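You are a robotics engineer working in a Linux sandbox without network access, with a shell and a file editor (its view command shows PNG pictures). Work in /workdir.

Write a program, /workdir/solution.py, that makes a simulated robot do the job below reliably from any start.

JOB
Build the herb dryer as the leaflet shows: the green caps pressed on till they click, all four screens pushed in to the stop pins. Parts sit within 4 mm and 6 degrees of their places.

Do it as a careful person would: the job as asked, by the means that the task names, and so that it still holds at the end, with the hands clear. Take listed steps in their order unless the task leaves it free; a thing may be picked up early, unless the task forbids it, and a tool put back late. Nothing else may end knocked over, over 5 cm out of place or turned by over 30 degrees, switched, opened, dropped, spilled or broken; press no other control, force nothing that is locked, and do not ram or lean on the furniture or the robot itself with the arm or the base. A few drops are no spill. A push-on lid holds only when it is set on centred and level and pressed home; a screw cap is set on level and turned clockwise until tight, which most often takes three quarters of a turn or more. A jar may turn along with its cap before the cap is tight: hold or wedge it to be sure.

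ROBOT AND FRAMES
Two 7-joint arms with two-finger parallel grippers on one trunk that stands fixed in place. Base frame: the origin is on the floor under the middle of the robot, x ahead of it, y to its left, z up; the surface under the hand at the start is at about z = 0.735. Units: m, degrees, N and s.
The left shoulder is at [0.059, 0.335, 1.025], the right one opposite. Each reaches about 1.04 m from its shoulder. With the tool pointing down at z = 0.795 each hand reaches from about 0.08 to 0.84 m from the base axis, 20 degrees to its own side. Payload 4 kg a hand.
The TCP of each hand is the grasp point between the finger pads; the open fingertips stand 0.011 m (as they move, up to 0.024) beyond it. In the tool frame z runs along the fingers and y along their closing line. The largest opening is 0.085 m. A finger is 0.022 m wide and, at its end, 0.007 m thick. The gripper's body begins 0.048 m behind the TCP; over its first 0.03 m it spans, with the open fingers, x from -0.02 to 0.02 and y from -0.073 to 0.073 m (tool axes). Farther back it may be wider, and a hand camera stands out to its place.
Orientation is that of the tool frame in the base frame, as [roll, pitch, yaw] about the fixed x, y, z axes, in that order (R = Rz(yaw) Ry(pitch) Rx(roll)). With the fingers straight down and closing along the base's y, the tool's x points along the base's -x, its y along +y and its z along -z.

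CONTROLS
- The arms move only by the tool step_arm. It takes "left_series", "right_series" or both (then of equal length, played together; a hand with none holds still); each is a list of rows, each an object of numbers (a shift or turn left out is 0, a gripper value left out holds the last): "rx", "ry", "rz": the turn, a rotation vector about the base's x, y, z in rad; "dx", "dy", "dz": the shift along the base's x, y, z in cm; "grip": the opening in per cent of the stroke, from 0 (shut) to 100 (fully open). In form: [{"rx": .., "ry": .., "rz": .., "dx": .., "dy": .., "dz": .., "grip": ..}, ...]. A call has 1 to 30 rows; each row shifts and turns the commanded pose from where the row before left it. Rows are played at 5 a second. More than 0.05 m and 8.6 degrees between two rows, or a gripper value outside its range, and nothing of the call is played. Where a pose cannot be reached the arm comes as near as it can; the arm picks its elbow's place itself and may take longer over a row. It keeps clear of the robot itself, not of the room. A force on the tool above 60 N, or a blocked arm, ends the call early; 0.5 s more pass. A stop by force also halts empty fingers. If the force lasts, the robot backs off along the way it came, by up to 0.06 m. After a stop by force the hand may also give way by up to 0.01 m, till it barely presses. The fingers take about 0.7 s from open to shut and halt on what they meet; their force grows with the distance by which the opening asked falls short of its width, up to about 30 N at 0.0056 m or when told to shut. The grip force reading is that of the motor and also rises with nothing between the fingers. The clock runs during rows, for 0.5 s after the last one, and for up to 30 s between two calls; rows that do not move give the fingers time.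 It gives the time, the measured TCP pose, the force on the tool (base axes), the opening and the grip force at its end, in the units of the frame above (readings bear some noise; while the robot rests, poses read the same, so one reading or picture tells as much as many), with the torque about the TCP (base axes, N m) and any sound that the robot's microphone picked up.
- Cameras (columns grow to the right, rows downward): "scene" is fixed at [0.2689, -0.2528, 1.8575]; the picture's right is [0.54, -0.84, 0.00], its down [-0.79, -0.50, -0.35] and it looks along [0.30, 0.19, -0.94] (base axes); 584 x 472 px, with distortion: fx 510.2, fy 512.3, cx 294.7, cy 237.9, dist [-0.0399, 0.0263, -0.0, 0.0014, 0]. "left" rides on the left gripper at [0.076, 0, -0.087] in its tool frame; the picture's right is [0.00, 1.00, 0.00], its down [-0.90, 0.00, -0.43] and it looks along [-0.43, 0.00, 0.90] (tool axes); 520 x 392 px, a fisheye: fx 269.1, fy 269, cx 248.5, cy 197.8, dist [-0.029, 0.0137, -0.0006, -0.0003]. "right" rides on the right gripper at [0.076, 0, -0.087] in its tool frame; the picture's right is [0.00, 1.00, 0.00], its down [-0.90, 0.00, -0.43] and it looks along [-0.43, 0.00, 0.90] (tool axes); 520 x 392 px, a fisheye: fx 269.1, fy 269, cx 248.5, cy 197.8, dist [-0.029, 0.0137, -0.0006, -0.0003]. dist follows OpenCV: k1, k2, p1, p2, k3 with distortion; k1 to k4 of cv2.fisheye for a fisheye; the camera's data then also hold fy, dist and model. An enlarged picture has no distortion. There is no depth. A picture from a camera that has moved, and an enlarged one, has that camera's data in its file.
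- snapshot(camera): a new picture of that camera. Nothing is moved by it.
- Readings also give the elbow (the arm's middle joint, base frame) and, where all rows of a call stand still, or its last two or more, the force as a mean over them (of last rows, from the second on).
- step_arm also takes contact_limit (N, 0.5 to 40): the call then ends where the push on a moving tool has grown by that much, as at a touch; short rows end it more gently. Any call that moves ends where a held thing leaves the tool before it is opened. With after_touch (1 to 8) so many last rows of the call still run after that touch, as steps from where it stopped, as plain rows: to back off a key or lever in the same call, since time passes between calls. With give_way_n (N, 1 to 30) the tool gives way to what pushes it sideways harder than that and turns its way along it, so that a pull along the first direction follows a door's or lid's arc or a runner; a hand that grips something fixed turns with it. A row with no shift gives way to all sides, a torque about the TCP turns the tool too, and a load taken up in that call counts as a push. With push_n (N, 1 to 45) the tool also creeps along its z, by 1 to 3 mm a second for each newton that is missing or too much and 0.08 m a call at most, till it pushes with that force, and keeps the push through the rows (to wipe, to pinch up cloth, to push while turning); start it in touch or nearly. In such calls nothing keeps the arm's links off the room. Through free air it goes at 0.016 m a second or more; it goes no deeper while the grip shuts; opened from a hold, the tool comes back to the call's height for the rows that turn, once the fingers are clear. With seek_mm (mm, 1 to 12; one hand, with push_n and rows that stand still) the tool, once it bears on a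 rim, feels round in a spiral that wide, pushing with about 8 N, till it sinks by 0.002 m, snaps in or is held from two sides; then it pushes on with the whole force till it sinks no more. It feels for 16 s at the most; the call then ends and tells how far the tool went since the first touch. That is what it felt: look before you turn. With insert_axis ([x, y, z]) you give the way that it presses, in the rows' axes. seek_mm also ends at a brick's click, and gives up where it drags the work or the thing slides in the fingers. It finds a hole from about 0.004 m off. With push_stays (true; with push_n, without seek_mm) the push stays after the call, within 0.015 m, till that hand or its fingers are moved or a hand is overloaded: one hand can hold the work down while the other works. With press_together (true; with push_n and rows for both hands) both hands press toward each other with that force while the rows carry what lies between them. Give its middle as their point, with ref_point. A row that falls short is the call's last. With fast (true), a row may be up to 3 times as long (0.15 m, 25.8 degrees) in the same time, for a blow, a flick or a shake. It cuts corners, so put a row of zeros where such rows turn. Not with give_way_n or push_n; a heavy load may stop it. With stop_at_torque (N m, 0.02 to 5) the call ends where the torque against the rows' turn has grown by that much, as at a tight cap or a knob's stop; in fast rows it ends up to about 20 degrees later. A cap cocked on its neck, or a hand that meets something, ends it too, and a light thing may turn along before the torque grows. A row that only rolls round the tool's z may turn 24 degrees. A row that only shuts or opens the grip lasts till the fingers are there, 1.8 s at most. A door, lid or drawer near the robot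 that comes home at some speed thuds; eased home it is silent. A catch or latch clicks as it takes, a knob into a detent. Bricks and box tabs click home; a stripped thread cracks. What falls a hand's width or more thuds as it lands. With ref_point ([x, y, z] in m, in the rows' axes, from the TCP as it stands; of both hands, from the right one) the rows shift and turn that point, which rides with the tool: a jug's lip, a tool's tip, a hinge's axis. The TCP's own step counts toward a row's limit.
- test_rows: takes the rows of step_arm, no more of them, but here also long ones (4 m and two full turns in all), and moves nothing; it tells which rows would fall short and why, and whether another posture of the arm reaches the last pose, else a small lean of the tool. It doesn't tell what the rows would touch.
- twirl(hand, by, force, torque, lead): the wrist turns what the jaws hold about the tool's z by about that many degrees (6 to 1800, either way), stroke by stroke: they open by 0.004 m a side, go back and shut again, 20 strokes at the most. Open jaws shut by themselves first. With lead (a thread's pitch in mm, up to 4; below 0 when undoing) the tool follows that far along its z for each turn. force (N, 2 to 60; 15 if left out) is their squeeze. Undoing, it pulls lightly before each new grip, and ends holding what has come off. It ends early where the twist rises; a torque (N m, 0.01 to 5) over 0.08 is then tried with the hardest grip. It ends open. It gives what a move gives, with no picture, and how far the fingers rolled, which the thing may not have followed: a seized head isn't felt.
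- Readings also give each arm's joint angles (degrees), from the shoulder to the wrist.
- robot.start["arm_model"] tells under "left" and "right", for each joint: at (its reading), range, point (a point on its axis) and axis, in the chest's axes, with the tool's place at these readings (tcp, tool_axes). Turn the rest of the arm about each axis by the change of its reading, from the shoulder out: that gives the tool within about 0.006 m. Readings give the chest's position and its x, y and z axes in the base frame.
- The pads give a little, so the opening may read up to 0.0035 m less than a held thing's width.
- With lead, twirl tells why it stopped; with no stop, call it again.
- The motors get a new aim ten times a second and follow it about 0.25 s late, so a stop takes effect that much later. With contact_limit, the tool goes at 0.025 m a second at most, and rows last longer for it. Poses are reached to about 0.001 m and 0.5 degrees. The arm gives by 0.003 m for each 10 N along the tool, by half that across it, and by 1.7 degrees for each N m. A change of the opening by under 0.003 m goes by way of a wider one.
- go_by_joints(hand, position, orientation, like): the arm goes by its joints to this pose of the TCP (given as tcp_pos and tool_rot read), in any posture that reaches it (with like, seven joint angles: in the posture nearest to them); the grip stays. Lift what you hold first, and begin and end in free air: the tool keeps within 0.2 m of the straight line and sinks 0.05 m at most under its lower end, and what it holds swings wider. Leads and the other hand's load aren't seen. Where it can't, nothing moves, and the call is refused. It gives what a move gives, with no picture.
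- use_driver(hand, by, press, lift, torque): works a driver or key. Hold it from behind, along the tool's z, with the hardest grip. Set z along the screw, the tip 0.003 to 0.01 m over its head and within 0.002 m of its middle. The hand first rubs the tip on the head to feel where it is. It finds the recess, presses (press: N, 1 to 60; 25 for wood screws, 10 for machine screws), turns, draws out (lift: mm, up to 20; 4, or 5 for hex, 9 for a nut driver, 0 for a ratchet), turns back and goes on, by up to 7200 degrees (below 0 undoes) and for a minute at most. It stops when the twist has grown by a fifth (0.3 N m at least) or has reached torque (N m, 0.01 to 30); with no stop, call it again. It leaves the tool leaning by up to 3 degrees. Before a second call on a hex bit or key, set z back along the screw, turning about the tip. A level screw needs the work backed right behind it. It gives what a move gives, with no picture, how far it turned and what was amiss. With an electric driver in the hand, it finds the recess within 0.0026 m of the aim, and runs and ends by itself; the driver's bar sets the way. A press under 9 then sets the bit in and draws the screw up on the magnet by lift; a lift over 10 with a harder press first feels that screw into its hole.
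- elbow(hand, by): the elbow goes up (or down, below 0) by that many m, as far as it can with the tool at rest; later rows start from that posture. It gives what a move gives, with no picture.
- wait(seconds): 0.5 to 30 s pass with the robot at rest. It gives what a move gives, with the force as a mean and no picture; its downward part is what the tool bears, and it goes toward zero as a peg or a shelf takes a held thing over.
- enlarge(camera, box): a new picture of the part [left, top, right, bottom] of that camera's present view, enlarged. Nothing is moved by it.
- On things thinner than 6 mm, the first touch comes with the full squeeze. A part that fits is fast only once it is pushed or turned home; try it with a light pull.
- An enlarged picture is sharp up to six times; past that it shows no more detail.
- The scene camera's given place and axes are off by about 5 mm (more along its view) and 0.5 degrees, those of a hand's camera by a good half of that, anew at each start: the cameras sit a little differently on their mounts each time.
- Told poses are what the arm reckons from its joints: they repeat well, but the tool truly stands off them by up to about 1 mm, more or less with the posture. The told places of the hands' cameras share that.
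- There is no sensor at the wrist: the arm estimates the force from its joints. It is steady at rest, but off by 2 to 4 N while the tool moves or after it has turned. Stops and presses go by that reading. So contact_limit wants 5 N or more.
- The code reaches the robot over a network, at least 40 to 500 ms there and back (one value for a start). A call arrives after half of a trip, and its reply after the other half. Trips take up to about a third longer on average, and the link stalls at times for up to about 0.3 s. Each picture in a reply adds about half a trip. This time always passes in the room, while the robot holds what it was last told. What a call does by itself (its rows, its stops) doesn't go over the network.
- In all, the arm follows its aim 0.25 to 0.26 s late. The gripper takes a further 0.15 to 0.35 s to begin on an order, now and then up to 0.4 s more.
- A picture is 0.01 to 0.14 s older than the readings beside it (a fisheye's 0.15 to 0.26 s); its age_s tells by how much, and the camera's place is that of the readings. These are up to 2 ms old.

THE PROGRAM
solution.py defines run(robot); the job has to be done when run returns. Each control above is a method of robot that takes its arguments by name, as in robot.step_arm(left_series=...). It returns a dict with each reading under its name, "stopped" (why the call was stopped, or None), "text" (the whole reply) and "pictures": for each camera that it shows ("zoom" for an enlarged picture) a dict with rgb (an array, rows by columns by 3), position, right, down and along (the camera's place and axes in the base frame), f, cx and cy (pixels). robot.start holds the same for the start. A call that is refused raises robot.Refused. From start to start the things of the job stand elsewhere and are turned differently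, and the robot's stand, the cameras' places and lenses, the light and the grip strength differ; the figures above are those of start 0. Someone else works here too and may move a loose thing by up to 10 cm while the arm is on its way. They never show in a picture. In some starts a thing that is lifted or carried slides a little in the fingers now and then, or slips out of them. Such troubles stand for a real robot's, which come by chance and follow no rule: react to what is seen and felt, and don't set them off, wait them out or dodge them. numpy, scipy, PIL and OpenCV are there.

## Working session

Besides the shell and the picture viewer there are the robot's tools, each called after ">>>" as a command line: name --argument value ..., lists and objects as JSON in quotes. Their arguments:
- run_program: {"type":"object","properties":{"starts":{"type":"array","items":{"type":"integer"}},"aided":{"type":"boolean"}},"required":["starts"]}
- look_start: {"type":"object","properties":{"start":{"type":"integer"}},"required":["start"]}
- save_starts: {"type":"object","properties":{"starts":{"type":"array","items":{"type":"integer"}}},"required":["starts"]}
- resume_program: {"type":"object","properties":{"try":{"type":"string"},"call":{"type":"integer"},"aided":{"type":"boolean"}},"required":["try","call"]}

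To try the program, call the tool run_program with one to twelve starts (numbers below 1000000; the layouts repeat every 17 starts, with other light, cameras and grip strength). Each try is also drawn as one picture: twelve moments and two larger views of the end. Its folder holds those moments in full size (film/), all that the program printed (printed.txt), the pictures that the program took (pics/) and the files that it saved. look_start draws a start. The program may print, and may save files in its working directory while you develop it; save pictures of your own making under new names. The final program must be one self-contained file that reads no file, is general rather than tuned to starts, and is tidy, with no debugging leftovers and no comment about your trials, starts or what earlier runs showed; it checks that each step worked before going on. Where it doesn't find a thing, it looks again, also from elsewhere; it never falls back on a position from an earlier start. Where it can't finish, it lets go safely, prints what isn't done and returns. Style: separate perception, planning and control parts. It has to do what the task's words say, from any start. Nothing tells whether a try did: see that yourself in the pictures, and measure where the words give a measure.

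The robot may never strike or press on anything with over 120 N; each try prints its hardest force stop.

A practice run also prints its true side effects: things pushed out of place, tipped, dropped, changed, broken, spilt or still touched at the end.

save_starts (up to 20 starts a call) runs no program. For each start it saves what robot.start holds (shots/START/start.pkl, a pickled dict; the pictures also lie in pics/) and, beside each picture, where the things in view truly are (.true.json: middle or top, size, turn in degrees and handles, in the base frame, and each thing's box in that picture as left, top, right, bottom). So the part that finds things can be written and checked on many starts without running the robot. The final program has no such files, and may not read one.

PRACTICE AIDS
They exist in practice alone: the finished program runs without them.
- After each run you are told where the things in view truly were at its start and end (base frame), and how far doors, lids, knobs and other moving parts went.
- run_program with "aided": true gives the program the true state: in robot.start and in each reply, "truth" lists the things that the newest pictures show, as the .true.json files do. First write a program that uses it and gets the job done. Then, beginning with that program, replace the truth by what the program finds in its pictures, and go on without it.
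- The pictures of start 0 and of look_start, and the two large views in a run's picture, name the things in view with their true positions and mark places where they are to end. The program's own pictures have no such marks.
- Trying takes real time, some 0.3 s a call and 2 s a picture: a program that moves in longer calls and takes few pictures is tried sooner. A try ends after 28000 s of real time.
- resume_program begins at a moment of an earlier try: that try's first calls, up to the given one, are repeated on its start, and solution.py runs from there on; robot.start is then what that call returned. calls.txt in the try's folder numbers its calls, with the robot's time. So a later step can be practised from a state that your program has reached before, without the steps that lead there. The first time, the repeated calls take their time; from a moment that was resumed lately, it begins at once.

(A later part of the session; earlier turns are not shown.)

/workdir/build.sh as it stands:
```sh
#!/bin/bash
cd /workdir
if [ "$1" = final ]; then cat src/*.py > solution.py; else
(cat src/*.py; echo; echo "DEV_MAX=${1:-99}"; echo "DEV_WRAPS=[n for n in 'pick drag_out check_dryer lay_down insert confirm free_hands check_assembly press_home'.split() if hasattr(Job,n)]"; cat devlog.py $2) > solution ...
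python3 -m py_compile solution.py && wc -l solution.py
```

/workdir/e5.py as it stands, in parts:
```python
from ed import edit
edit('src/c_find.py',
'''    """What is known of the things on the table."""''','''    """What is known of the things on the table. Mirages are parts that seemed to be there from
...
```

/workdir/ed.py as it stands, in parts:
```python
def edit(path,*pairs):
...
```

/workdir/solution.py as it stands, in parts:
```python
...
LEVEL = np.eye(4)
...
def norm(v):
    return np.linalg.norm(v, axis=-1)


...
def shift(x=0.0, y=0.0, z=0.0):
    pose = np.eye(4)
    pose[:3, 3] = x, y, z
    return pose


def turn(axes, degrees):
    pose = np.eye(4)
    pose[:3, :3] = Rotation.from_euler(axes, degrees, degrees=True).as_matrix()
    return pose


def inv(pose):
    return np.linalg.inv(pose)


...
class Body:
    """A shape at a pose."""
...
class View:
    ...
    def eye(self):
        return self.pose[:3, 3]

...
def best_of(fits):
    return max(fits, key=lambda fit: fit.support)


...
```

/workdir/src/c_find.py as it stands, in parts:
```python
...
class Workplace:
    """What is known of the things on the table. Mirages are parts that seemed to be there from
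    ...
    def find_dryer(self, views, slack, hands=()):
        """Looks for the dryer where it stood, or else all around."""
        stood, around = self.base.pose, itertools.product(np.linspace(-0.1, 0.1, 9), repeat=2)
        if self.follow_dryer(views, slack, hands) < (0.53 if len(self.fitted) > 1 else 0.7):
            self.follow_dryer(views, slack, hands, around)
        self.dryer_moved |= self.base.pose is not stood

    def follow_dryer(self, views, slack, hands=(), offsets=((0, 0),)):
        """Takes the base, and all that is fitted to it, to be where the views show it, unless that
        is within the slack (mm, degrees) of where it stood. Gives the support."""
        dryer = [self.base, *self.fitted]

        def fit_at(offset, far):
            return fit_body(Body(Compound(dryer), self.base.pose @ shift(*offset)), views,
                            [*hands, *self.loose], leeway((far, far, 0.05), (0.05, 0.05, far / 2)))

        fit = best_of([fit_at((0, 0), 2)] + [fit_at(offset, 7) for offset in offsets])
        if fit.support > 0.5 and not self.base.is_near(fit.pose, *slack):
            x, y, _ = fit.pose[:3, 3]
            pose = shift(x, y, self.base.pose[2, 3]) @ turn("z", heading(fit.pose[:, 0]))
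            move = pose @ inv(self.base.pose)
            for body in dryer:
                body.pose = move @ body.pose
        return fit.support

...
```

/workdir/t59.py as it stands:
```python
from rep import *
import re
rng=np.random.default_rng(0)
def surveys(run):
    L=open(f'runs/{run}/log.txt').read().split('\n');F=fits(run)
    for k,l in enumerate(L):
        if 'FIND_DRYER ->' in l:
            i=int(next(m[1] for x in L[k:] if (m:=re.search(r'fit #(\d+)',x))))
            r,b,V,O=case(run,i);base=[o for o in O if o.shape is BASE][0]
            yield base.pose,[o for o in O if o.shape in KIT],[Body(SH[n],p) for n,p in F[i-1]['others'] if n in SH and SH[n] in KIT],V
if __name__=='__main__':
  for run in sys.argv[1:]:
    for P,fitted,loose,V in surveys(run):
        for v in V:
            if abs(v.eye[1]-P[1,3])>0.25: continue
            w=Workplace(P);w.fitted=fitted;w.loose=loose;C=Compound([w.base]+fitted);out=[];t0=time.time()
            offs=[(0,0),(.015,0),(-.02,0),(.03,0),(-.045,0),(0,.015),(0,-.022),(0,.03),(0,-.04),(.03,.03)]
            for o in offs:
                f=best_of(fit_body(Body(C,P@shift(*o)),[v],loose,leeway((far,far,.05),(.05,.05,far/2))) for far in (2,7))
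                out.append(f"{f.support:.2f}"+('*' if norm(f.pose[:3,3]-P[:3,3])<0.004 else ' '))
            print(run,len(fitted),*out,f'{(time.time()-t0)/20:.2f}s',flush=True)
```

>>> run_program --starts '[80,81]' --aided true

```text
start 80: the program crashed; ended at 196 s after 77 calls; force stops 0; side effects: dryer rail0 is still touched; picture: runs/028_start80/film.png
truly, at the start (base frame, m): side frame middle [0.581, 0.349, 0.837], turned -90.0 degrees; top rail middle [0.451, 0.016, 0.75], turned -90.0 degrees; stop pin middle [0.467, 0.357, 0.839], turned -90.0 degrees; side frame middle [0.581, -0.317, 0.837], turned 90.0 degrees; top rail middle [0.372, -0.001, 0.75], turned -110.0 degrees; stop pin middle [0.465, -0.325, 0.839], turned -90.0 degrees; gauze screen middle [0.434, 0.231, 0.752], turned -90.0 degrees; gauze screen middle [0.434, -0.199, 0.752], turned -90.0 degrees; gauze screen middle [0.588, 0.231, 0.752], turned -90.0 degrees; gauze screen middle [0.588, -0.199, 0.752], turned -90.0 degrees; green cap middle [0.392, 0.462, 0.744], turned 77.0 degrees; green cap middle [0.524, -0.451, 0.744], turned 80.0 degrees; green cap middle [0.344, 0.123, 0.744], turned 23.0 degrees; green cap middle [0.529, -0.498, 0.744], turned -20.0 degrees; dryer base middle [0.571, 0.016, 0.757], turned -90.0 degrees; dryer work board middle [0.511, 0.016, 0.762], turned -90.0 degrees
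truly, at the end (base frame, m): side frame middle [0.581, 0.35, 0.837], turned -90.0 degrees; top rail middle [0.619, 0.015, 0.969], turned -90.0 degrees; stop pin middle [0.467, 0.357, 0.839], turned -90.0 degrees; side frame middle [0.581, -0.318, 0.837], turned 90.0 degrees; top rail middle [0.372, -0.001, 0.75], turned -110.0 degrees; stop pin middle [0.465, -0.325, 0.839], turned -90.0 degrees; gauze screen middle [0.434, 0.231, 0.752], turned -90.0 degrees; gauze screen middle [0.434, -0.199, 0.752], turned -90.0 degrees; gauze screen middle [0.588, 0.231, 0.752], turned -90.0 degrees; gauze screen middle [0.588, -0.199, 0.752], turned -90.0 degrees; green cap middle [0.392, 0.462, 0.744], turned 77.0 degrees; green cap middle [0.524, -0.451, 0.744], turned 80.0 degrees; green cap middle [0.344, 0.123, 0.744], turned 23.0 degrees; green cap middle [0.529, -0.498, 0.744], turned -20.0 degrees; dryer base middle [0.571, 0.016, 0.757], turned -90.0 degrees; dryer work board middle [0.511, 0.016, 0.762], turned -90.0 degrees
Traceback (most recent call last):
  File "solution.py", line 2720, in run
    job.fit_part(st)
    ~~~~~~~~~~~~^^^^
  File "solution.py", line 2642, in f
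    try: r = real(s, *a, **k)
             ~~~~^^^^^^^^^^^^
  File "solution.py", line 2280, in fit_part
    self.advance(part, step)
    ~~~~~~~~~~~~^^^^^^^^^^^^
  File "solution.py", line 2314, in advance
    self.leave_part(move.arm, step, move.place)
    ~~~~~~~~~~~~~~~^^^^^^^^^^^^^^^^^^^^^^^^^^^^
  File "solution.py", line 2718, in stop
    def stop(*a): raise RuntimeError('picked the rail')
                  ^^^^^^^^^^^^^^^^^^^^^^^^^^^^^^^^^^^^^
RuntimeError: picked the rail

start 81: the program crashed; ended at 346 s after 146 calls; force stops 0; side effects: none; picture: runs/028_start81/film.png
truly, at the start (base frame, m): side frame middle [0.531, 0.399, 0.837], turned -90.0 degrees; top rail middle [0.401, 0.066, 0.75], turned -90.0 degrees; stop pin middle [0.417, 0.407, 0.839], turned -90.0 degrees; side frame middle [0.531, -0.268, 0.837], turned 90.0 degrees; top rail middle [0.322, 0.068, 0.75], turned -93.0 degrees; stop pin middle [0.415, -0.275, 0.839], turned -90.0 degrees; gauze screen middle [0.384, 0.281, 0.752], turned -90.0 degrees; gauze screen middle [0.384, -0.149, 0.752], turned -90.0 degrees; gauze screen middle [0.538, 0.281, 0.752], turned -90.0 degrees; gauze screen middle [0.538, -0.149, 0.752], turned -90.0 degrees; green cap middle [0.336, 0.462, 0.753], turned -175.0 degrees; green cap middle [0.313, -0.399, 0.744], turned 37.0 degrees; green cap middle [0.585, 0.525, 0.744], turned -135.0 degrees; green cap middle [0.629, -0.307, 0.746], turned -141.0 degrees; dryer work board middle [0.461, 0.066, 0.762], turned -90.0 degrees; dryer base middle [0.521, 0.066, 0.757], turned -90.0 degrees
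truly, at the end (base frame, m): side frame middle [0.531, 0.399, 0.837], turned -90.0 degrees; top rail middle [0.401, 0.066, 0.75], turned -90.0 degrees; stop pin middle [0.417, 0.407, 0.839], turned -90.0 degrees; side frame middle [0.521, -0.01, 0.845], turned 90.0 degrees; top rail middle [0.322, 0.068, 0.75], turned -93.0 degrees; stop pin middle [0.415, -0.275, 0.839], turned -90.0 degrees; gauze screen middle [0.384, 0.281, 0.752], turned -90.0 degrees; gauze screen middle [0.384, -0.149, 0.752], turned -90.0 degrees; gauze screen middle [0.538, 0.281, 0.752], turned -90.0 degrees; gauze screen middle [0.538, -0.149, 0.752], turned -90.0 degrees; green cap middle [0.336, 0.462, 0.753], turned -175.0 degrees; green cap middle [0.313, -0.399, 0.744], turned 37.0 degrees; green cap middle [0.585, 0.525, 0.744], turned -135.0 degrees; green cap middle [0.629, -0.307, 0.746], turned -141.0 degrees; dryer base middle [0.521, 0.066, 0.757], turned -90.0 degrees; dryer work board middle [0.461, 0.066, 0.762], turned -90.0 degrees
right side frame: the dryer is not where it was
Traceback (most recent call last):
  File "solution.py", line 2728, in run
    raise RuntimeError('experiment over')
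RuntimeError: experiment over
```

```bash
cd /workdir; for n in 80 81; do echo; grep -E "=====|SETBACK|NEXT_TRANSFER ->|DRAG ->|FOLLOW_DRYER ->|PASS_GATE ->|ENTERED" runs/028_start$n/log.txt | cut -c1-170; done; sed -n '/DRAG_OUT/,/INSPECT ->/p' runs/028_start80/log.txt | grep -E "  > . rows|truth top|INSPECT ->" | cut -c1-170; grep "truth side" runs/028_start81/log.txt | cut -c1-120
```

```text
[18 30s] FOLLOW_DRYER -> 0.85 (570.2 16.1 768.9)(0.0 0.0 -0.1)
[36 98s] FIT_PART ===== rear rail
[43 110s] NEXT_TRANSFER -> None
[43 110s] DRAG -> right 0/-180>0/-180 area0 cost327.6 (-10.0 -4.7 29.9)(-180.0 -0.0 -177.8) STAGE (478.5 27.6 749.0)(0.0 -0.0 -2.2)(-35.0 0.0 0.0)
[60 155s] NEXT_TRANSFER -> left 0/-92>0/-90 area210 cost7.8 (-0.0 20.0 19.6)(180.0 0.0 -90.0)

[21 47s] FOLLOW_DRYER -> 0.83 (521.2 65.6 769.6)(0.0 0.0 -0.1)
[21 47s] FIT_PART ===== right side frame
[28 86s] NEXT_TRANSFER -> right 15v/-180>15v/-176 area473 cost5.1 (-3.7 0.0 163.7)(180.0 15.0 180.0)
[47 123s] FOLLOW_DRYER -> 0.33 (481.2 115.6 769.6)(0.0 0.0 4.0)
[47 123s] FOLLOW_DRYER -> 0.97 (521.1 66.2 769.6)(0.0 0.0 -0.1)
[47 123s] SETBACK in check_dryer the dryer is not where it was
[74 206s] FOLLOW_DRYER -> 0.79 (521.1 66.2 769.6)(0.0 0.0 -0.1)
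[87 233s] FOLLOW_DRYER -> 0.92 (520.8 66.0 769.6)(0.0 0.0 0.1)
[87 233s] FIT_PART ===== right side frame
[98 268s] NEXT_TRANSFER -> right 15v/-180>15v/-180 area357 cost9.9 (-5.8 0.0 171.6)(180.0 15.0 180.0)
[118 309s] FOLLOW_DRYER -> 0.96 (520.8 66.0 769.6)(0.0 0.0 0.1)
[136 331s] PASS_GATE -> True
[146 346s] MEASURE_ENTERED 
[146 346s] MEASURE_ENTERED -> seen=True (520.5 -14.5 751.9)(-0.1 0.1 -0.1) ENTERED seated=True off(-0.4 0.6 0.3)(-0.1 0.1 -0.2)
[29 84s]   > l rows1(0.0 0.0 0.0) grip0 (299.8 456.3 1080.4) F(0 -1 2) gap0.0
[32 93s]   > l rows16(-0.6 0.1 -47.3) contact_limit=15 (440.3 10.7 779.8) F(-0 0 10) gap0.0
[33 96s]   truth top rail (0.479, 0.027, 0.75) -92.0 0
[33 96s]   > l rows9(30.9 15.2 -0.2) contact_limit=15 (471.2 24.5 779.9) F(-2 -2 5) gap0.0
[34 96s]   > l rows1(0.3 -1.6 3.1) (471.4 24.8 779.9) F(-1 -2 1) gap0.0
[35 97s]   > l rows1(0.0 0.0 0.0) grip0 (471.4 24.8 779.9) F(-1 -2 1) gap0.0
[36 98s]   > l rows5(0.1 0.5 45.0) (471.2 25.2 824.7) F(-1 2 -3) gap0.0
[43 110s] INSPECT -> (478.5 27.6 749.0)(0.0 -0.0 -2.2)
[46 129s]   > r rows1(0.0 0.0 0.0) grip0 (300.1 -424.0 1080.1) F(-2 -4 2) gap0.0
[49 139s]   > r rows17(0.6 -0.1 -48.7) contact_limit=15 (468.7 23.2 779.6) F(-3 -1 8) gap0.0
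[50 142s]   truth top rail (0.449, 0.028, 0.75) -92.0 1
[50 142s]   > r rows9(-35.0 -0.0 -0.2) contact_limit=15 (436.9 23.9 779.3) F(2 -0 7) gap0.0
[51 142s]   truth top rail (0.448, 0.028, 0.75) -92.0 0
[51 142s]   > r rows1(2.8 0.5 3.9) (436.0 23.9 779.5) F(-0 -0 2) gap0.0
[52 143s]   > r rows1(0.0 0.0 0.0) grip0 (436.0 23.9 779.5) F(-0 -0 3) gap0.0
[53 145s]   > r rows5(-0.8 -0.0 45.1) (434.6 24.2 823.9) F(-1 -1 -2) gap0.0
[60 155s] INSPECT -> (447.4 27.8 749.0)(0.0 -0.0 -2.0)
[1 3s]   truth side frame (0.531, 0.399, 0.837) -90.0 1
[1 3s]   truth side frame (0.531, -0.268, 0.837) 90.0 1
[36 101s]   truth side frame (0.531, -0.267, 0.837) 90.0 1
[38 105s]   truth side frame (0.531, -0.268, 0.908) 90.0 1
[39 106s]   truth side frame (0.531, -0.268, 0.907) 90.0 1
[41 111s]   truth side frame (0.435, -0.157, 0.917) 94.0 10
[42 113s]   truth side frame (0.486, 0.04, 0.881) 94.0 0
[43 116s]   truth side frame (0.486, 0.039, 0.881) 94.0 0
[44 119s]   truth side frame (0.485, 0.039, 0.881) 94.0 0
[52 164s]   truth side frame (0.421, -0.074, 0.889) 91.0 8
[53 167s]   truth side frame (0.53, -0.268, 0.907) 90.0 1
[55 174s]   truth side frame (0.531, -0.268, 0.838) 90.0 1
[108 288s]   truth side frame (0.531, -0.268, 0.908) 89.0 1
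[109 289s]   truth side frame (0.531, -0.268, 0.907) 89.0 1
[111 295s]   truth side frame (0.46, -0.171, 0.915) 88.0 8
[112 296s]   truth side frame (0.52, -0.01, 0.881) 90.0 0
[113 300s]   truth side frame (0.52, -0.011, 0.881) 90.0 0
[124 318s]   truth side frame (0.521, -0.011, 0.869) 90.0 0
[125 319s]   truth side frame (0.521, -0.011, 0.87) 90.0 0
[130 326s]   truth side frame (0.521, -0.01, 0.865) 91.0 0
[131 328s]   truth side frame (0.521, -0.01, 0.857) 90.0 0
[137 336s]   truth side frame (0.521, -0.011, 0.849) 90.0 1
[138 339s]   truth side frame (0.521, -0.011, 0.846) 90.0 0
[139 340s]   truth side frame (0.521, -0.011, 0.846) 90.0 1
[141 342s]   truth side frame (0.521, -0.01, 0.845) 90.0 0
```

```bash
cd /workdir && python3 - <<'EOF'
from ed import edit
edit('src/c_find.py',
'''        is within the slack (mm, degrees) of where it stood. Gives the support."""''',
'''        is within the slack (mm, degrees) of where it stood. The farther off a place is, the better
        it has to fit. Gives the support."""''',
'''        fit = best_of([fit_at((0, 0), 2)] + [fit_at(offset, 7) for offset in offsets])
''','''        fit = max([fit_at((0, 0), 2)] + [fit_at(offset, 7) for offset in offsets],
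                  key=lambda fit: fit.support - 0.7 * norm((fit.pose - self.base.pose)[:3, 3]))
''')
EOF
./build.sh final && awk 'length>100' solution.py | wc -l && grep -c -i -E "_log|pickle|truth|debug" solution.py
cat > t61.py <<'EOF'
from t59 import *
for P,fitted,loose,V in list(surveys('024_start71'))[1:]:
    v=min(V,key=lambda v:abs(v.eye[1]-P[1,3]))
    for M in (LEVEL,shift(-0.06,0.07)@turn('z',5)):
        w=Workplace(P);m=P@M@inv(P);w.base.pose=m@P;w.fitted=[Body(b.shape,m@b.pose) for b in fitted];w.loose=loose
        w.find_dryer([v],(8,2.5),[FAR]);print(len(fitted),w.dryer_moved,pp(inv(P)@w.base.pose),round(w.follow_dryer([v],(2.5,0.85),[FAR],[(0,0),(0.017,0)]),2))
EOF
timeout 100 python3 t61.py; cp solution.py /tmp/solution_029.py; rm -rf /tmp/src_029; cp -r src /tmp/src_029
```

```text
2592 solution.py
0
0
7 False [ 0. -0.  0.] [-0.  0. -0.] 0.73
7 True [-0.27  0.15 -0.  ] [0.   0.   0.09] 0.74
11 False [ 0. -0.  0.] [-0.  0. -0.] 0.68
11 True [ 0.04  0.3  -0.  ] [ 0.   0.  -0.1] 0.68
```

>>> run_program --starts '[87,88,89,90,91,92,93,94,95,96,97,98]'

```text
start 87: the program ran to its end; ended at 1834 s after 1002 calls; force stops 0; side effects: none; picture: runs/029_start87/film.png
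truly, at the start (base frame, m): side frame middle [0.681, 0.349, 0.837], turned -90.0 degrees; top rail middle [0.451, 0.003, 0.745], turned -90.0 degrees; stop pin middle [0.567, 0.357, 0.839], turned -90.0 degrees; side frame middle [0.681, -0.318, 0.837], turned 90.0 degrees; top rail middle [0.496, 0.016, 0.75], turned -90.0 degrees; stop pin middle [0.565, -0.325, 0.839], turned -90.0 degrees; gauze screen middle [0.534, 0.231, 0.752], turned -90.0 degrees; gauze screen middle [0.534, -0.199, 0.752], turned -90.0 degrees; gauze screen middle [0.723, 0.23, 0.752], turned -151.0 degrees; gauze screen middle [0.716, -0.207, 0.752], turned 8.0 degrees; green cap middle [0.668, 0.506, 0.744], turned -170.0 degrees; green cap middle [0.705, -0.374, 0.753], turned -138.0 degrees; green cap middle [0.707, 0.468, 0.744], turned 89.0 degrees; green cap middle [0.622, -0.475, 0.744], turned -94.0 degrees; dryer work board middle [0.611, 0.016, 0.762], turned -90.0 degrees; dryer base middle [0.671, 0.016, 0.757], turned -90.0 degrees
truly, at the end (base frame, m): side frame middle [0.671, 0.092, 0.845], turned -90.0 degrees; top rail middle [0.623, 0.015, 0.923], turned -90.0 degrees; stop pin middle [0.721, 0.05, 0.849], turned 165.0 degrees; side frame middle [0.671, -0.061, 0.845], turned 90.0 degrees; top rail middle [0.72, 0.015, 0.923], turned -90.0 degrees; stop pin middle [0.721, -0.02, 0.849], turned -141.0 degrees; gauze screen middle [0.655, 0.015, 0.788], turned -90.0 degrees; gauze screen middle [0.655, 0.017, 0.82], turned -90.0 degrees; gauze screen middle [0.655, 0.016, 0.852], turned -90.0 degrees; gauze screen middle [0.655, 0.016, 0.884], turned -90.0 degrees; green cap middle [0.623, 0.096, 0.938], turned 39.0 degrees; green cap middle [0.719, -0.065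, 0.938], turned -45.0 degrees; green cap middle [0.719, 0.096, 0.938], turned 93.0 degrees; green cap middle [0.623, -0.065, 0.938], turned -20.0 degrees
truly, parts that move: door lever turns from 0 (shut) to 40 (open) degrees: -0 at the start, -0 to -0 on the way, -0 at the end
left cap of the front rail: the green cap left the fingers
The herb dryer is built.

start 88: the program ran to its end; ended at 2007 s after 1035 calls; force stops 0; side effects: none; picture: runs/029_start88/film.png
truly, at the start (base frame, m): side frame middle [0.481, 0.249, 0.837], turned -90.0 degrees; top rail middle [0.317, -0.105, 0.75], turned -83.0 degrees; stop pin middle [0.367, 0.257, 0.839], turned -90.0 degrees; side frame middle [0.481, -0.418, 0.837], turned 90.0 degrees; top rail middle [0.263, -0.103, 0.75], turned -87.0 degrees; stop pin middle [0.365, -0.425, 0.839], turned -90.0 degrees; gauze screen middle [0.334, 0.131, 0.752], turned -90.0 degrees; gauze screen middle [0.334, -0.299, 0.752], turned -90.0 degrees; gauze screen middle [0.488, 0.131, 0.752], turned -90.0 degrees; gauze screen middle [0.488, -0.299, 0.752], turned -90.0 degrees; green cap middle [0.354, 0.405, 0.744], turned -153.0 degrees; green cap middle [0.585, -0.54, 0.744], turned 167.0 degrees; green cap middle [0.32, 0.364, 0.744], turned -172.0 degrees; green cap middle [0.489, -0.465, 0.753], turned 132.0 degrees; dryer base middle [0.471, -0.084, 0.757], turned -90.0 degrees; dryer work board middle [0.411, -0.084, 0.762], turned -90.0 degrees
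truly, at the end (base frame, m): side frame middle [0.471, -0.008, 0.845], turned -90.0 degrees; top rail middle [0.52, -0.084, 0.923], turned -90.0 degrees; stop pin middle [0.521, -0.048, 0.849], turned -179.0 degrees; side frame middle [0.471, -0.16, 0.845], turned 90.0 degrees; top rail middle [0.423, -0.085, 0.923], turned -90.0 degrees; stop pin middle [0.521, -0.119, 0.849], turned 31.0 degrees; gauze screen middle [0.455, -0.084, 0.788], turned -90.0 degrees; gauze screen middle [0.455, -0.083, 0.82], turned -90.0 degrees; gauze screen middle [0.455, -0.083, 0.852], turned -90.0 degrees; gauze screen middle [0.455, -0.084, 0.884], turned -90.0 degrees; green cap middle [0.423, -0.003, 0.938], turned 103.0 degrees; green cap middle [0.519, -0.165, 0.938], turned -119.0 degrees; green cap middle [0.519, -0.004, 0.938], turned -142.0 degrees; green cap middle [0.423, -0.165, 0.938], turned 169.0 degrees
truly, parts that move: door lever turns from 0 (shut) to 40 (open) degrees: -0 at the start, -0 to -0 on the way, -0 at the end
right cap of the rear rail: the green cap is not where it was
The herb dryer is built.

start 89: the program ran to its end; ended at 1982 s after 1037 calls; force stops 0; side effects: none; picture: runs/029_start89/film.png
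truly, at the start (base frame, m): side frame middle [0.631, 0.249, 0.837], turned -90.0 degrees; top rail middle [0.507, -0.071, 0.75], turned -95.0 degrees; stop pin middle [0.517, 0.257, 0.839], turned -90.0 degrees; side frame middle [0.631, -0.418, 0.837], turned 90.0 degrees; top rail middle [0.446, -0.084, 0.75], turned -90.0 degrees; stop pin middle [0.515, -0.425, 0.839], turned -90.0 degrees; gauze screen middle [0.484, 0.131, 0.752], turned -90.0 degrees; gauze screen middle [0.47, -0.33, 0.752], turned -174.0 degrees; gauze screen middle [0.638, 0.131, 0.752], turned -90.0 degrees; gauze screen middle [0.66, -0.309, 0.752], turned 162.0 degrees; green cap middle [0.539, 0.296, 0.753], turned -140.0 degrees; green cap middle [0.609, -0.558, 0.744], turned 83.0 degrees; green cap middle [0.428, 0.251, 0.753], turned -90.0 degrees; green cap middle [0.478, -0.54, 0.744], turned -37.0 degrees; dryer work board middle [0.561, -0.084, 0.762], turned -90.0 degrees; dryer base middle [0.621, -0.084, 0.757], turned -90.0 degrees
truly, at the end (base frame, m): side frame middle [0.621, -0.008, 0.845], turned -90.0 degrees; top rail middle [0.67, -0.084, 0.923], turned -90.0 degrees; stop pin middle [0.671, -0.049, 0.85], turned 165.0 degrees; side frame middle [0.621, -0.161, 0.845], turned 90.0 degrees; top rail middle [0.573, -0.085, 0.923], turned -90.0 degrees; stop pin middle [0.671, -0.118, 0.849], turned -15.0 degrees; gauze screen middle [0.605, -0.084, 0.788], turned -90.0 degrees; gauze screen middle [0.605, -0.084, 0.852], turned -90.0 degrees; gauze screen middle [0.605, -0.085, 0.82], turned -90.0 degrees; gauze screen middle [0.606, -0.085, 0.884], turned -90.0 degrees; green cap middle [0.573, -0.004, 0.938], turned -93.0 degrees; green cap middle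 [0.669, -0.165, 0.938], turned 143.0 degrees; green cap middle [0.669, -0.004, 0.938], turned -60.0 degrees; green cap middle [0.573, -0.165, 0.938], turned 65.0 degrees
truly, parts that move: door lever turns from 0 (shut) to 40 (open) degrees: -0 at the start, -0 to -0 on the way, -0 at the end
right cap of the rear rail: the green cap is not where it was
The herb dryer is built.

start 90: the program ran to its end; ended at 1737 s after 982 calls; force stops 0; side effects: none; picture: runs/029_start90/film.png
truly, at the start (base frame, m): side frame middle [0.531, 0.299, 0.837], turned -90.0 degrees; top rail middle [0.401, -0.034, 0.75], turned -90.0 degrees; stop pin middle [0.417, 0.307, 0.839], turned -90.0 degrees; side frame middle [0.531, -0.368, 0.837], turned 90.0 degrees; top rail middle [0.346, -0.034, 0.75], turned -90.0 degrees; stop pin middle [0.415, -0.375, 0.839], turned -90.0 degrees; gauze screen middle [0.384, 0.181, 0.752], turned -90.0 degrees; gauze screen middle [0.372, -0.244, 0.752], turned -77.0 degrees; gauze screen middle [0.538, 0.181, 0.752], turned -90.0 degrees; gauze screen middle [0.538, -0.249, 0.752], turned -90.0 degrees; green cap middle [0.453, 0.345, 0.753], turned -127.0 degrees; green cap middle [0.392, -0.447, 0.744], turned 180.0 degrees; green cap middle [0.521, 0.376, 0.744], turned -119.0 degrees; green cap middle [0.616, -0.497, 0.744], turned -50.0 degrees; dryer base middle [0.521, -0.034, 0.757], turned -90.0 degrees; dryer work board middle [0.461, -0.034, 0.762], turned -90.0 degrees
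truly, at the end (base frame, m): side frame middle [0.522, 0.042, 0.845], turned -90.0 degrees; top rail middle [0.57, -0.034, 0.923], turned -90.0 degrees; stop pin middle [0.571, 0.002, 0.85], turned -177.0 degrees; side frame middle [0.521, -0.11, 0.845], turned 90.0 degrees; top rail middle [0.474, -0.034, 0.923], turned -90.0 degrees; stop pin middle [0.571, -0.07, 0.85], turned -135.0 degrees; gauze screen middle [0.505, -0.035, 0.788], turned -90.0 degrees; gauze screen middle [0.505, -0.034, 0.82], turned -90.0 degrees; gauze screen middle [0.506, -0.034, 0.852], turned -90.0 degrees; gauze screen middle [0.506, -0.034, 0.884], turned -90.0 degrees; green cap middle [0.474, 0.046, 0.938], turned 97.0 degrees; green cap middle [0.569, -0.115, 0.938], turned -53.0 degrees; green cap middle [0.57, 0.046, 0.938], turned -134.0 degrees; green cap middle [0.473, -0.115, 0.938], turned 25.0 degrees
truly, parts that move: door lever turns from 0 (shut) to 40 (open) degrees: -0 at the start, -0 to -0 on the way, -0 at the end
screen 3: the fingers did not close on the screen
The herb dryer is built.

start 91: the program ran to its end; ended at 1702 s after 956 calls; force stops 0; side effects: none; picture: runs/029_start91/film.png
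truly, at the start (base frame, m): side frame middle [0.531, 0.349, 0.837], turned -90.0 degrees; top rail middle [0.401, 0.016, 0.75], turned -90.0 degrees; stop pin middle [0.417, 0.357, 0.839], turned -90.0 degrees; side frame middle [0.531, -0.318, 0.837], turned 90.0 degrees; top rail middle [0.346, 0.016, 0.75], turned -90.0 degrees; stop pin middle [0.415, -0.325, 0.839], turned -90.0 degrees; gauze screen middle [0.384, 0.231, 0.752], turned -90.0 degrees; gauze screen middle [0.384, -0.199, 0.752], turned -90.0 degrees; gauze screen middle [0.538, 0.231, 0.752], turned -90.0 degrees; gauze screen middle [0.538, -0.199, 0.752], turned -90.0 degrees; green cap middle [0.502, 0.457, 0.744], turned -127.0 degrees; green cap middle [0.362, -0.489, 0.744], turned -9.0 degrees; green cap middle [0.313, 0.129, 0.753], turned -180.0 degrees; green cap middle [0.313, -0.361, 0.753], turned 83.0 degrees; dryer base middle [0.521, 0.016, 0.757], turned -90.0 degrees; dryer work board middle [0.461, 0.016, 0.762], turned -90.0 degrees
truly, at the end (base frame, m): side frame middle [0.522, 0.092, 0.845], turned -90.0 degrees; top rail middle [0.57, 0.016, 0.923], turned -90.0 degrees; stop pin middle [0.571, 0.05, 0.849], turned 165.0 degrees; side frame middle [0.521, -0.06, 0.845], turned 90.0 degrees; top rail middle [0.474, 0.016, 0.923], turned -90.0 degrees; stop pin middle [0.571, -0.018, 0.849], turned 15.0 degrees; gauze screen middle [0.505, 0.017, 0.788], turned -90.0 degrees; gauze screen middle [0.505, 0.017, 0.82], turned -90.0 degrees; gauze screen middle [0.505, 0.017, 0.852], turned -90.0 degrees; gauze screen middle [0.506, 0.017, 0.884], turned -90.0 degrees; green cap middle [0.474, 0.097, 0.938], turned -172.0 degrees; green cap middle [0.569, -0.065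, 0.938], turned 65.0 degrees; green cap middle [0.57, 0.096, 0.938], turned 151.0 degrees; green cap middle [0.473, -0.065, 0.938], turned 69.0 degrees
truly, parts that move: door lever turns from 0 (shut) to 40 (open) degrees: -0 at the start, -0 to -0 on the way, -0 at the end
The herb dryer is built.

start 92: the program ran to its end; ended at 1784 s after 1053 calls; force stops 0; side effects: none; picture: runs/029_start92/film.png
truly, at the start (base frame, m): side frame middle [0.631, 0.249, 0.837], turned -90.0 degrees; top rail middle [0.501, -0.084, 0.75], turned -90.0 degrees; stop pin middle [0.517, 0.257, 0.839], turned -90.0 degrees; side frame middle [0.631, -0.418, 0.837], turned 90.0 degrees; top rail middle [0.446, -0.084, 0.75], turned -90.0 degrees; stop pin middle [0.515, -0.425, 0.839], turned -90.0 degrees; gauze screen middle [0.484, 0.131, 0.752], turned -90.0 degrees; gauze screen middle [0.484, -0.299, 0.752], turned -90.0 degrees; gauze screen middle [0.638, 0.131, 0.752], turned -90.0 degrees; gauze screen middle [0.724, -0.284, 0.751], turned -174.0 degrees; green cap middle [0.765, 0.075, 0.744], turned -101.0 degrees; green cap middle [0.549, -0.461, 0.753], turned 57.0 degrees; green cap middle [0.4, 0.242, 0.744], turned -37.0 degrees; green cap middle [0.496, -0.495, 0.744], turned 178.0 degrees; dryer work board middle [0.561, -0.084, 0.762], turned -90.0 degrees; dryer base middle [0.621, -0.084, 0.757], turned -90.0 degrees
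truly, at the end (base frame, m): side frame middle [0.621, -0.008, 0.845], turned -90.0 degrees; top rail middle [0.67, -0.084, 0.923], turned -90.0 degrees; stop pin middle [0.671, -0.05, 0.849], turned 165.0 degrees; side frame middle [0.621, -0.16, 0.845], turned 90.0 degrees; top rail middle [0.573, -0.084, 0.923], turned -90.0 degrees; stop pin middle [0.671, -0.119, 0.849], turned 3.0 degrees; gauze screen middle [0.605, -0.085, 0.788], turned -90.0 degrees; gauze screen middle [0.605, -0.085, 0.82], turned -90.0 degrees; gauze screen middle [0.605, -0.084, 0.852], turned -90.0 degrees; gauze screen middle [0.605, -0.085, 0.884], turned -90.0 degrees; green cap middle [0.573, -0.004, 0.938], turned -86.0 degrees; green cap middle [0.669, -0.165, 0.938], turned -132.0 degrees; green cap middle [0.669, -0.004, 0.938], turned -37.0 degrees; green cap middle [0.573, -0.165, 0.938], turned 150.0 degrees; door lever middle [0.139, 0.572, 1.021], turned to -0.0 degrees (shut 0.0, open 40.0)
truly, parts that move: door lever turns from 0 (shut) to 40 (open) degrees: -0 at the start, -0 to -0 on the way, -0 at the end
right cap of the rear rail: the green cap left the fingers
The herb dryer is built.

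start 93: the program ran to its end; ended at 1701 s after 960 calls; force stops 0; side effects: none; picture: runs/029_start93/film.png
truly, at the start (base frame, m): side frame middle [0.531, 0.199, 0.837], turned -90.0 degrees; top rail middle [0.401, -0.134, 0.75], turned -90.0 degrees; stop pin middle [0.417, 0.207, 0.839], turned -90.0 degrees; side frame middle [0.531, -0.468, 0.837], turned 90.0 degrees; top rail middle [0.291, -0.172, 0.741], turned -88.0 degrees; stop pin middle [0.415, -0.475, 0.839], turned -90.0 degrees; gauze screen middle [0.384, 0.081, 0.752], turned -90.0 degrees; gauze screen middle [0.384, -0.349, 0.752], turned -90.0 degrees; gauze screen middle [0.538, 0.081, 0.752], turned -90.0 degrees; gauze screen middle [0.538, -0.349, 0.752], turned -90.0 degrees; green cap middle [0.315, 0.187, 0.753], turned -86.0 degrees; green cap middle [0.522, -0.547, 0.744], turned -5.0 degrees; green cap middle [0.341, 0.331, 0.744], turned 94.0 degrees; green cap middle [0.286, -0.302, 0.744], turned 25.0 degrees; dryer base middle [0.521, -0.134, 0.757], turned -90.0 degrees; dryer work board middle [0.461, -0.134, 0.762], turned -90.0 degrees
truly, at the end (base frame, m): side frame middle [0.521, -0.058, 0.845], turned -90.0 degrees; top rail middle [0.569, -0.135, 0.923], turned -90.0 degrees; stop pin middle [0.571, -0.101, 0.849], turned 165.0 degrees; side frame middle [0.521, -0.21, 0.845], turned 90.0 degrees; top rail middle [0.473, -0.134, 0.923], turned -89.0 degrees; stop pin middle [0.571, -0.169, 0.849], turned 16.0 degrees; gauze screen middle [0.505, -0.135, 0.82], turned -90.0 degrees; gauze screen middle [0.505, -0.135, 0.788], turned -90.0 degrees; gauze screen middle [0.505, -0.135, 0.852], turned -90.0 degrees; gauze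 screen middle [0.505, -0.135, 0.884], turned -90.0 degrees; green cap middle [0.473, -0.054, 0.938], turned 169.0 degrees; green cap middle [0.569, -0.215, 0.938], turned 170.0 degrees; green cap middle [0.569, -0.054, 0.938], turned -57.0 degrees; green cap middle [0.473, -0.215, 0.938], turned -36.0 degrees
truly, parts that move: door lever turns from 0 (shut) to 40 (open) degrees: -0 at the start, -0 to -0 on the way, -0 at the end
The herb dryer is built.

start 94: the program ran to its end; ended at 1657 s after 925 calls; force stops 0; side effects: none; picture: runs/029_start94/film.png
truly, at the start (base frame, m): side frame middle [0.531, 0.399, 0.837], turned -90.0 degrees; top rail middle [0.379, 0.049, 0.75], turned -93.0 degrees; stop pin middle [0.417, 0.407, 0.839], turned -90.0 degrees; side frame middle [0.531, -0.268, 0.837], turned 90.0 degrees; top rail middle [0.671, 0.003, 0.741], turned -98.0 degrees; stop pin middle [0.415, -0.275, 0.839], turned -90.0 degrees; gauze screen middle [0.348, 0.269, 0.752], turned 83.0 degrees; gauze screen middle [0.384, -0.149, 0.752], turned -90.0 degrees; gauze screen middle [0.522, 0.273, 0.752], turned -169.0 degrees; gauze screen middle [0.538, -0.149, 0.752], turned -90.0 degrees; green cap middle [0.357, 0.522, 0.744], turned 56.0 degrees; green cap middle [0.484, -0.403, 0.744], turned -62.0 degrees; green cap middle [0.548, 0.437, 0.753], turned 156.0 degrees; green cap middle [0.387, -0.331, 0.753], turned 87.0 degrees; dryer base middle [0.521, 0.066, 0.757], turned -90.0 degrees; dryer work board middle [0.461, 0.066, 0.762], turned -90.0 degrees
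truly, at the end (base frame, m): side frame middle [0.521, 0.142, 0.845], turned -90.0 degrees; top rail middle [0.473, 0.066, 0.923], turned -90.0 degrees; stop pin middle [0.571, 0.102, 0.85], turned -62.0 degrees; side frame middle [0.521, -0.01, 0.845], turned 90.0 degrees; top rail middle [0.57, 0.066, 0.923], turned -90.0 degrees; stop pin middle [0.571, 0.03, 0.85], turned 14.0 degrees; gauze screen middle [0.505, 0.066, 0.884], turned -90.0 degrees; gauze screen middle [0.505, 0.067, 0.788], turned -90.0 degrees; gauze screen middle [0.505, 0.066, 0.852], turned -90.0 degrees; gauze screen middle [0.505, 0.066, 0.82], turned -90.0 degrees; green cap middle [0.473, 0.146, 0.938], turned -34.0 degrees; green cap middle [0.569, -0.014, 0.938], turned 13.0 degrees; green cap middle [0.569, 0.146, 0.938], turned 108.0 degrees; green cap middle [0.473, -0.014, 0.938], turned 102.0 degrees
The herb dryer is built.

start 95: the program ran to its end; ended at 1539 s after 882 calls; force stops 0; side effects: none; picture: runs/029_start95/film.png
truly, at the start (base frame, m): side frame middle [0.581, 0.249, 0.837], turned -90.0 degrees; top rail middle [0.412, -0.081, 0.75], turned 98.0 degrees; stop pin middle [0.467, 0.257, 0.839], turned -90.0 degrees; side frame middle [0.581, -0.418, 0.837], turned 90.0 degrees; top rail middle [0.34, -0.009, 0.741], turned -88.0 degrees; stop pin middle [0.465, -0.425, 0.839], turned -90.0 degrees; gauze screen middle [0.434, 0.131, 0.752], turned -90.0 degrees; gauze screen middle [0.434, -0.299, 0.752], turned -90.0 degrees; gauze screen middle [0.588, 0.131, 0.752], turned -90.0 degrees; gauze screen middle [0.588, -0.299, 0.752], turned -90.0 degrees; green cap middle [0.472, 0.367, 0.744], turned 110.0 degrees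; green cap middle [0.588, -0.478, 0.753], turned 107.0 degrees; green cap middle [0.566, 0.315, 0.753], turned -141.0 degrees; green cap middle [0.471, -0.547, 0.744], turned 129.0 degrees; dryer base middle [0.571, -0.084, 0.757], turned -90.0 degrees; dryer work board middle [0.511, -0.084, 0.762], turned -90.0 degrees
truly, at the end (base frame, m): side frame middle [0.571, -0.008, 0.845], turned -90.0 degrees; top rail middle [0.62, -0.084, 0.923], turned 90.0 degrees; stop pin middle [0.621, -0.05, 0.849], turned -152.0 degrees; side frame middle [0.571, -0.16, 0.845], turned 90.0 degrees; top rail middle [0.523, -0.084, 0.923], turned -90.0 degrees; stop pin middle [0.621, -0.118, 0.849], turned -2.0 degrees; gauze screen middle [0.555, -0.083, 0.82], turned -90.0 degrees; gauze screen middle [0.555, -0.084, 0.788], turned -90.0 degrees; gauze screen middle [0.555, -0.083, 0.884], turned -90.0 degrees; gauze screen middle [0.555, -0.084, 0.852], turned -90.0 degrees; green cap middle [0.523, -0.004, 0.938], turned 66.0 degrees; green cap middle [0.619, -0.165, 0.938], turned 122.0 degrees; green cap middle [0.619, -0.004, 0.938], turned 144.0 degrees; green cap middle [0.523, -0.165, 0.938], turned 175.0 degrees
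truly, parts that move: door lever turns from 0 (shut) to 40 (open) degrees: -0 at the start, -0 to -0 on the way, -0 at the end
The herb dryer is built.

start 96: the program ran to its end; ended at 1848 s after 1028 calls; force stops 0; side effects: none; picture: runs/029_start96/film.png
truly, at the start (base frame, m): side frame middle [0.631, 0.249, 0.837], turned -90.0 degrees; top rail middle [0.501, -0.084, 0.75], turned -90.0 degrees; stop pin middle [0.517, 0.257, 0.839], turned -90.0 degrees; side frame middle [0.631, -0.418, 0.837], turned 90.0 degrees; top rail middle [0.391, 0.027, 0.741], turned 92.0 degrees; stop pin middle [0.515, -0.425, 0.839], turned -90.0 degrees; gauze screen middle [0.484, 0.131, 0.752], turned -90.0 degrees; gauze screen middle [0.484, -0.299, 0.752], turned -90.0 degrees; gauze screen middle [0.694, 0.116, 0.752], turned 88.0 degrees; gauze screen middle [0.638, -0.299, 0.752], turned -90.0 degrees; green cap middle [0.807, 0.202, 0.744], turned 123.0 degrees; green cap middle [0.571, -0.553, 0.744], turned -162.0 degrees; green cap middle [0.457, 0.327, 0.744], turned -43.0 degrees; green cap middle [0.573, -0.464, 0.753], turned 64.0 degrees; dryer work board middle [0.561, -0.084, 0.762], turned -90.0 degrees; dryer base middle [0.621, -0.084, 0.757], turned -90.0 degrees
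truly, at the end (base frame, m): side frame middle [0.621, -0.009, 0.845], turned -90.0 degrees; top rail middle [0.67, -0.084, 0.923], turned -90.0 degrees; stop pin middle [0.671, -0.049, 0.849], turned 164.0 degrees; side frame middle [0.621, -0.16, 0.845], turned 90.0 degrees; top rail middle [0.573, -0.084, 0.923], turned 91.0 degrees; stop pin middle [0.671, -0.118, 0.85], turned -15.0 degrees; gauze screen middle [0.605, -0.085, 0.788], turned -90.0 degrees; gauze screen middle [0.605, -0.085, 0.82], turned -90.0 degrees; gauze screen middle [0.605, -0.085, 0.884], turned -90.0 degrees; gauze screen middle [0.604, -0.084, 0.852], turned -90.0 degrees; green cap middle [0.573, -0.004, 0.938], turned 110.0 degrees; green cap middle [0.669, -0.165, 0.938], turned -57.0 degrees; green cap middle [0.669, -0.004, 0.938], turned 4.0 degrees; green cap middle [0.573, -0.165, 0.938], turned 169.0 degrees
truly, parts that move: door lever turns from 0 (shut) to 40 (open) degrees: -0 at the start, -0 to -0 on the way, -0 at the end
The herb dryer is built.

start 97: the program ran to its end; ended at 1963 s after 986 calls; force stops 0; side effects: none; picture: runs/029_start97/film.png
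truly, at the start (base frame, m): side frame middle [0.581, 0.349, 0.837], turned -90.0 degrees; top rail middle [0.451, 0.016, 0.75], turned -90.0 degrees; stop pin middle [0.467, 0.357, 0.839], turned -90.0 degrees; side frame middle [0.581, -0.318, 0.837], turned 90.0 degrees; top rail middle [0.372, -0.001, 0.75], turned -110.0 degrees; stop pin middle [0.465, -0.325, 0.839], turned -90.0 degrees; gauze screen middle [0.434, 0.231, 0.752], turned -90.0 degrees; gauze screen middle [0.434, -0.199, 0.752], turned -90.0 degrees; gauze screen middle [0.588, 0.231, 0.752], turned -90.0 degrees; gauze screen middle [0.588, -0.199, 0.752], turned -90.0 degrees; green cap middle [0.392, 0.461, 0.744], turned 76.0 degrees; green cap middle [0.524, -0.451, 0.744], turned 80.0 degrees; green cap middle [0.344, 0.123, 0.744], turned 23.0 degrees; green cap middle [0.529, -0.498, 0.744], turned -20.0 degrees; dryer base middle [0.571, 0.016, 0.757], turned -90.0 degrees; dryer work board middle [0.511, 0.016, 0.762], turned -90.0 degrees
truly, at the end (base frame, m): side frame middle [0.572, 0.092, 0.845], turned -90.0 degrees; top rail middle [0.62, 0.015, 0.923], turned -90.0 degrees; stop pin middle [0.619, -0.02, 0.849], turned 152.0 degrees; side frame middle [0.571, -0.061, 0.846], turned 90.0 degrees; top rail middle [0.524, 0.015, 0.923], turned -90.0 degrees; stop pin middle [0.545, -0.014, 0.825], turned -163.0 degrees; gauze screen middle [0.434, 0.231, 0.752], turned -90.0 degrees; gauze screen middle [0.434, -0.199, 0.752], turned -90.0 degrees; gauze screen middle [0.588, 0.231, 0.752], turned -90.0 degrees; gauze screen middle [0.588, -0.199, 0.752], turned -90.0 degrees; green cap middle [0.524, 0.096, 0.938], turned -11.0 degrees; green cap middle [0.619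, -0.065, 0.938], turned 171.0 degrees; green cap middle [0.62, 0.096, 0.938], turned 113.0 degrees; green cap middle [0.523, -0.065, 0.938], turned 40.0 degrees
truly, parts that move: door lever turns from 0 (shut) to 40 (open) degrees: -0 at the start, -0 to -0 on the way, -0 at the end
right stop pin: the stop pin left the fingers
right stop pin: the stop pin is not where it was
right stop pin: the stop pin is not where it was
left stop pin: no stop pin that fits is in sight
left stop pin: no stop pin that fits is in sight
left stop pin: no stop pin that fits is in sight
left stop pin: no stop pin that fits is in sight
left stop pin: no stop pin that fits is in sight
left stop pin: no stop pin that fits is in sight
left stop pin: no stop pin that fits is in sight
Stopped because the left stop pin could not be fitted. Not done: left stop pin, screen 1, screen 2, screen 3, screen 4.

start 98: the program ran to its end; ended at 2069 s after 993 calls; force stops 0; side effects: none; picture: runs/029_start98/film.png
truly, at the start (base frame, m): side frame middle [0.531, 0.399, 0.837], turned -90.0 degrees; top rail middle [0.401, 0.066, 0.75], turned -90.0 degrees; stop pin middle [0.417, 0.407, 0.839], turned -90.0 degrees; side frame middle [0.531, -0.268, 0.837], turned 90.0 degrees; top rail middle [0.322, 0.068, 0.75], turned -93.0 degrees; stop pin middle [0.415, -0.275, 0.839], turned -90.0 degrees; gauze screen middle [0.384, 0.281, 0.752], turned -90.0 degrees; gauze screen middle [0.384, -0.149, 0.752], turned -90.0 degrees; gauze screen middle [0.538, 0.281, 0.752], turned -90.0 degrees; gauze screen middle [0.538, -0.149, 0.752], turned -90.0 degrees; green cap middle [0.336, 0.462, 0.753], turned -175.0 degrees; green cap middle [0.313, -0.399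, 0.744], turned 37.0 degrees; green cap middle [0.585, 0.525, 0.744], turned -135.0 degrees; green cap middle [0.629, -0.307, 0.746], turned -141.0 degrees; dryer base middle [0.521, 0.066, 0.757], turned -90.0 degrees; dryer work board middle [0.461, 0.066, 0.762], turned -90.0 degrees
truly, at the end (base frame, m): side frame middle [0.521, 0.142, 0.845], turned -90.0 degrees; top rail middle [0.57, 0.066, 0.923], turned -90.0 degrees; stop pin middle [0.571, 0.1, 0.849], turned -56.0 degrees; side frame middle [0.521, -0.01, 0.845], turned 90.0 degrees; top rail middle [0.473, 0.066, 0.923], turned -90.0 degrees; stop pin middle [0.571, 0.03, 0.849], turned -1.0 degrees; gauze screen middle [0.505, 0.065, 0.82], turned -90.0 degrees; gauze screen middle [0.505, 0.065, 0.788], turned -90.0 degrees; gauze screen middle [0.505, 0.066, 0.852], turned -90.0 degrees; gauze screen middle [0.505, 0.066, 0.884], turned -90.0 degrees; green cap middle [0.473, 0.146, 0.938], turned -176.0 degrees; green cap middle [0.569, -0.015, 0.938], turned -174.0 degrees; green cap middle [0.569, 0.146, 0.938], turned 165.0 degrees; green cap middle [0.473, -0.015, 0.938], turned 34.0 degrees
truly, parts that move: door lever turns from 0 (shut) to 40 (open) degrees: -0 at the start, -0 to -0 on the way, -0 at the end
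front rail: the top rail left the fingers
The herb dryer is built.
```

```bash
cd /workdir && cmp solution.py /tmp/solution_029.py && echo same && wc -l solution.py && ls runs | tail -15 && tail -30 runs/029_start97/printed.txt && grep -nE "open\(|imwrite|pickle|truth|np\.save|np\.load" solution.py | head
```

```text
same
2592 solution.py
028_start80
028_start81
029_start87
029_start88
029_start89
029_start90
029_start91
029_start92
029_start93
029_start94
029_start95
029_start96
029_start97
029_start98
x21_start53
right stop pin: the stop pin left the fingers
right stop pin: the stop pin is not where it was
right stop pin: the stop pin is not where it was
left stop pin: no stop pin that fits is in sight
left stop pin: no stop pin that fits is in sight
left stop pin: no stop pin that fits is in sight
left stop pin: no stop pin that fits is in sight
left stop pin: no stop pin that fits is in sight
left stop pin: no stop pin that fits is in sight
left stop pin: no stop pin that fits is in sight
Stopped because the left stop pin could not be fitted. Not done: left stop pin, screen 1, screen 2, screen 3, screen 4.
2074:            self.reopen(step)
2081:    def reopen(self, step):
2560:                self.reopen(step)
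```

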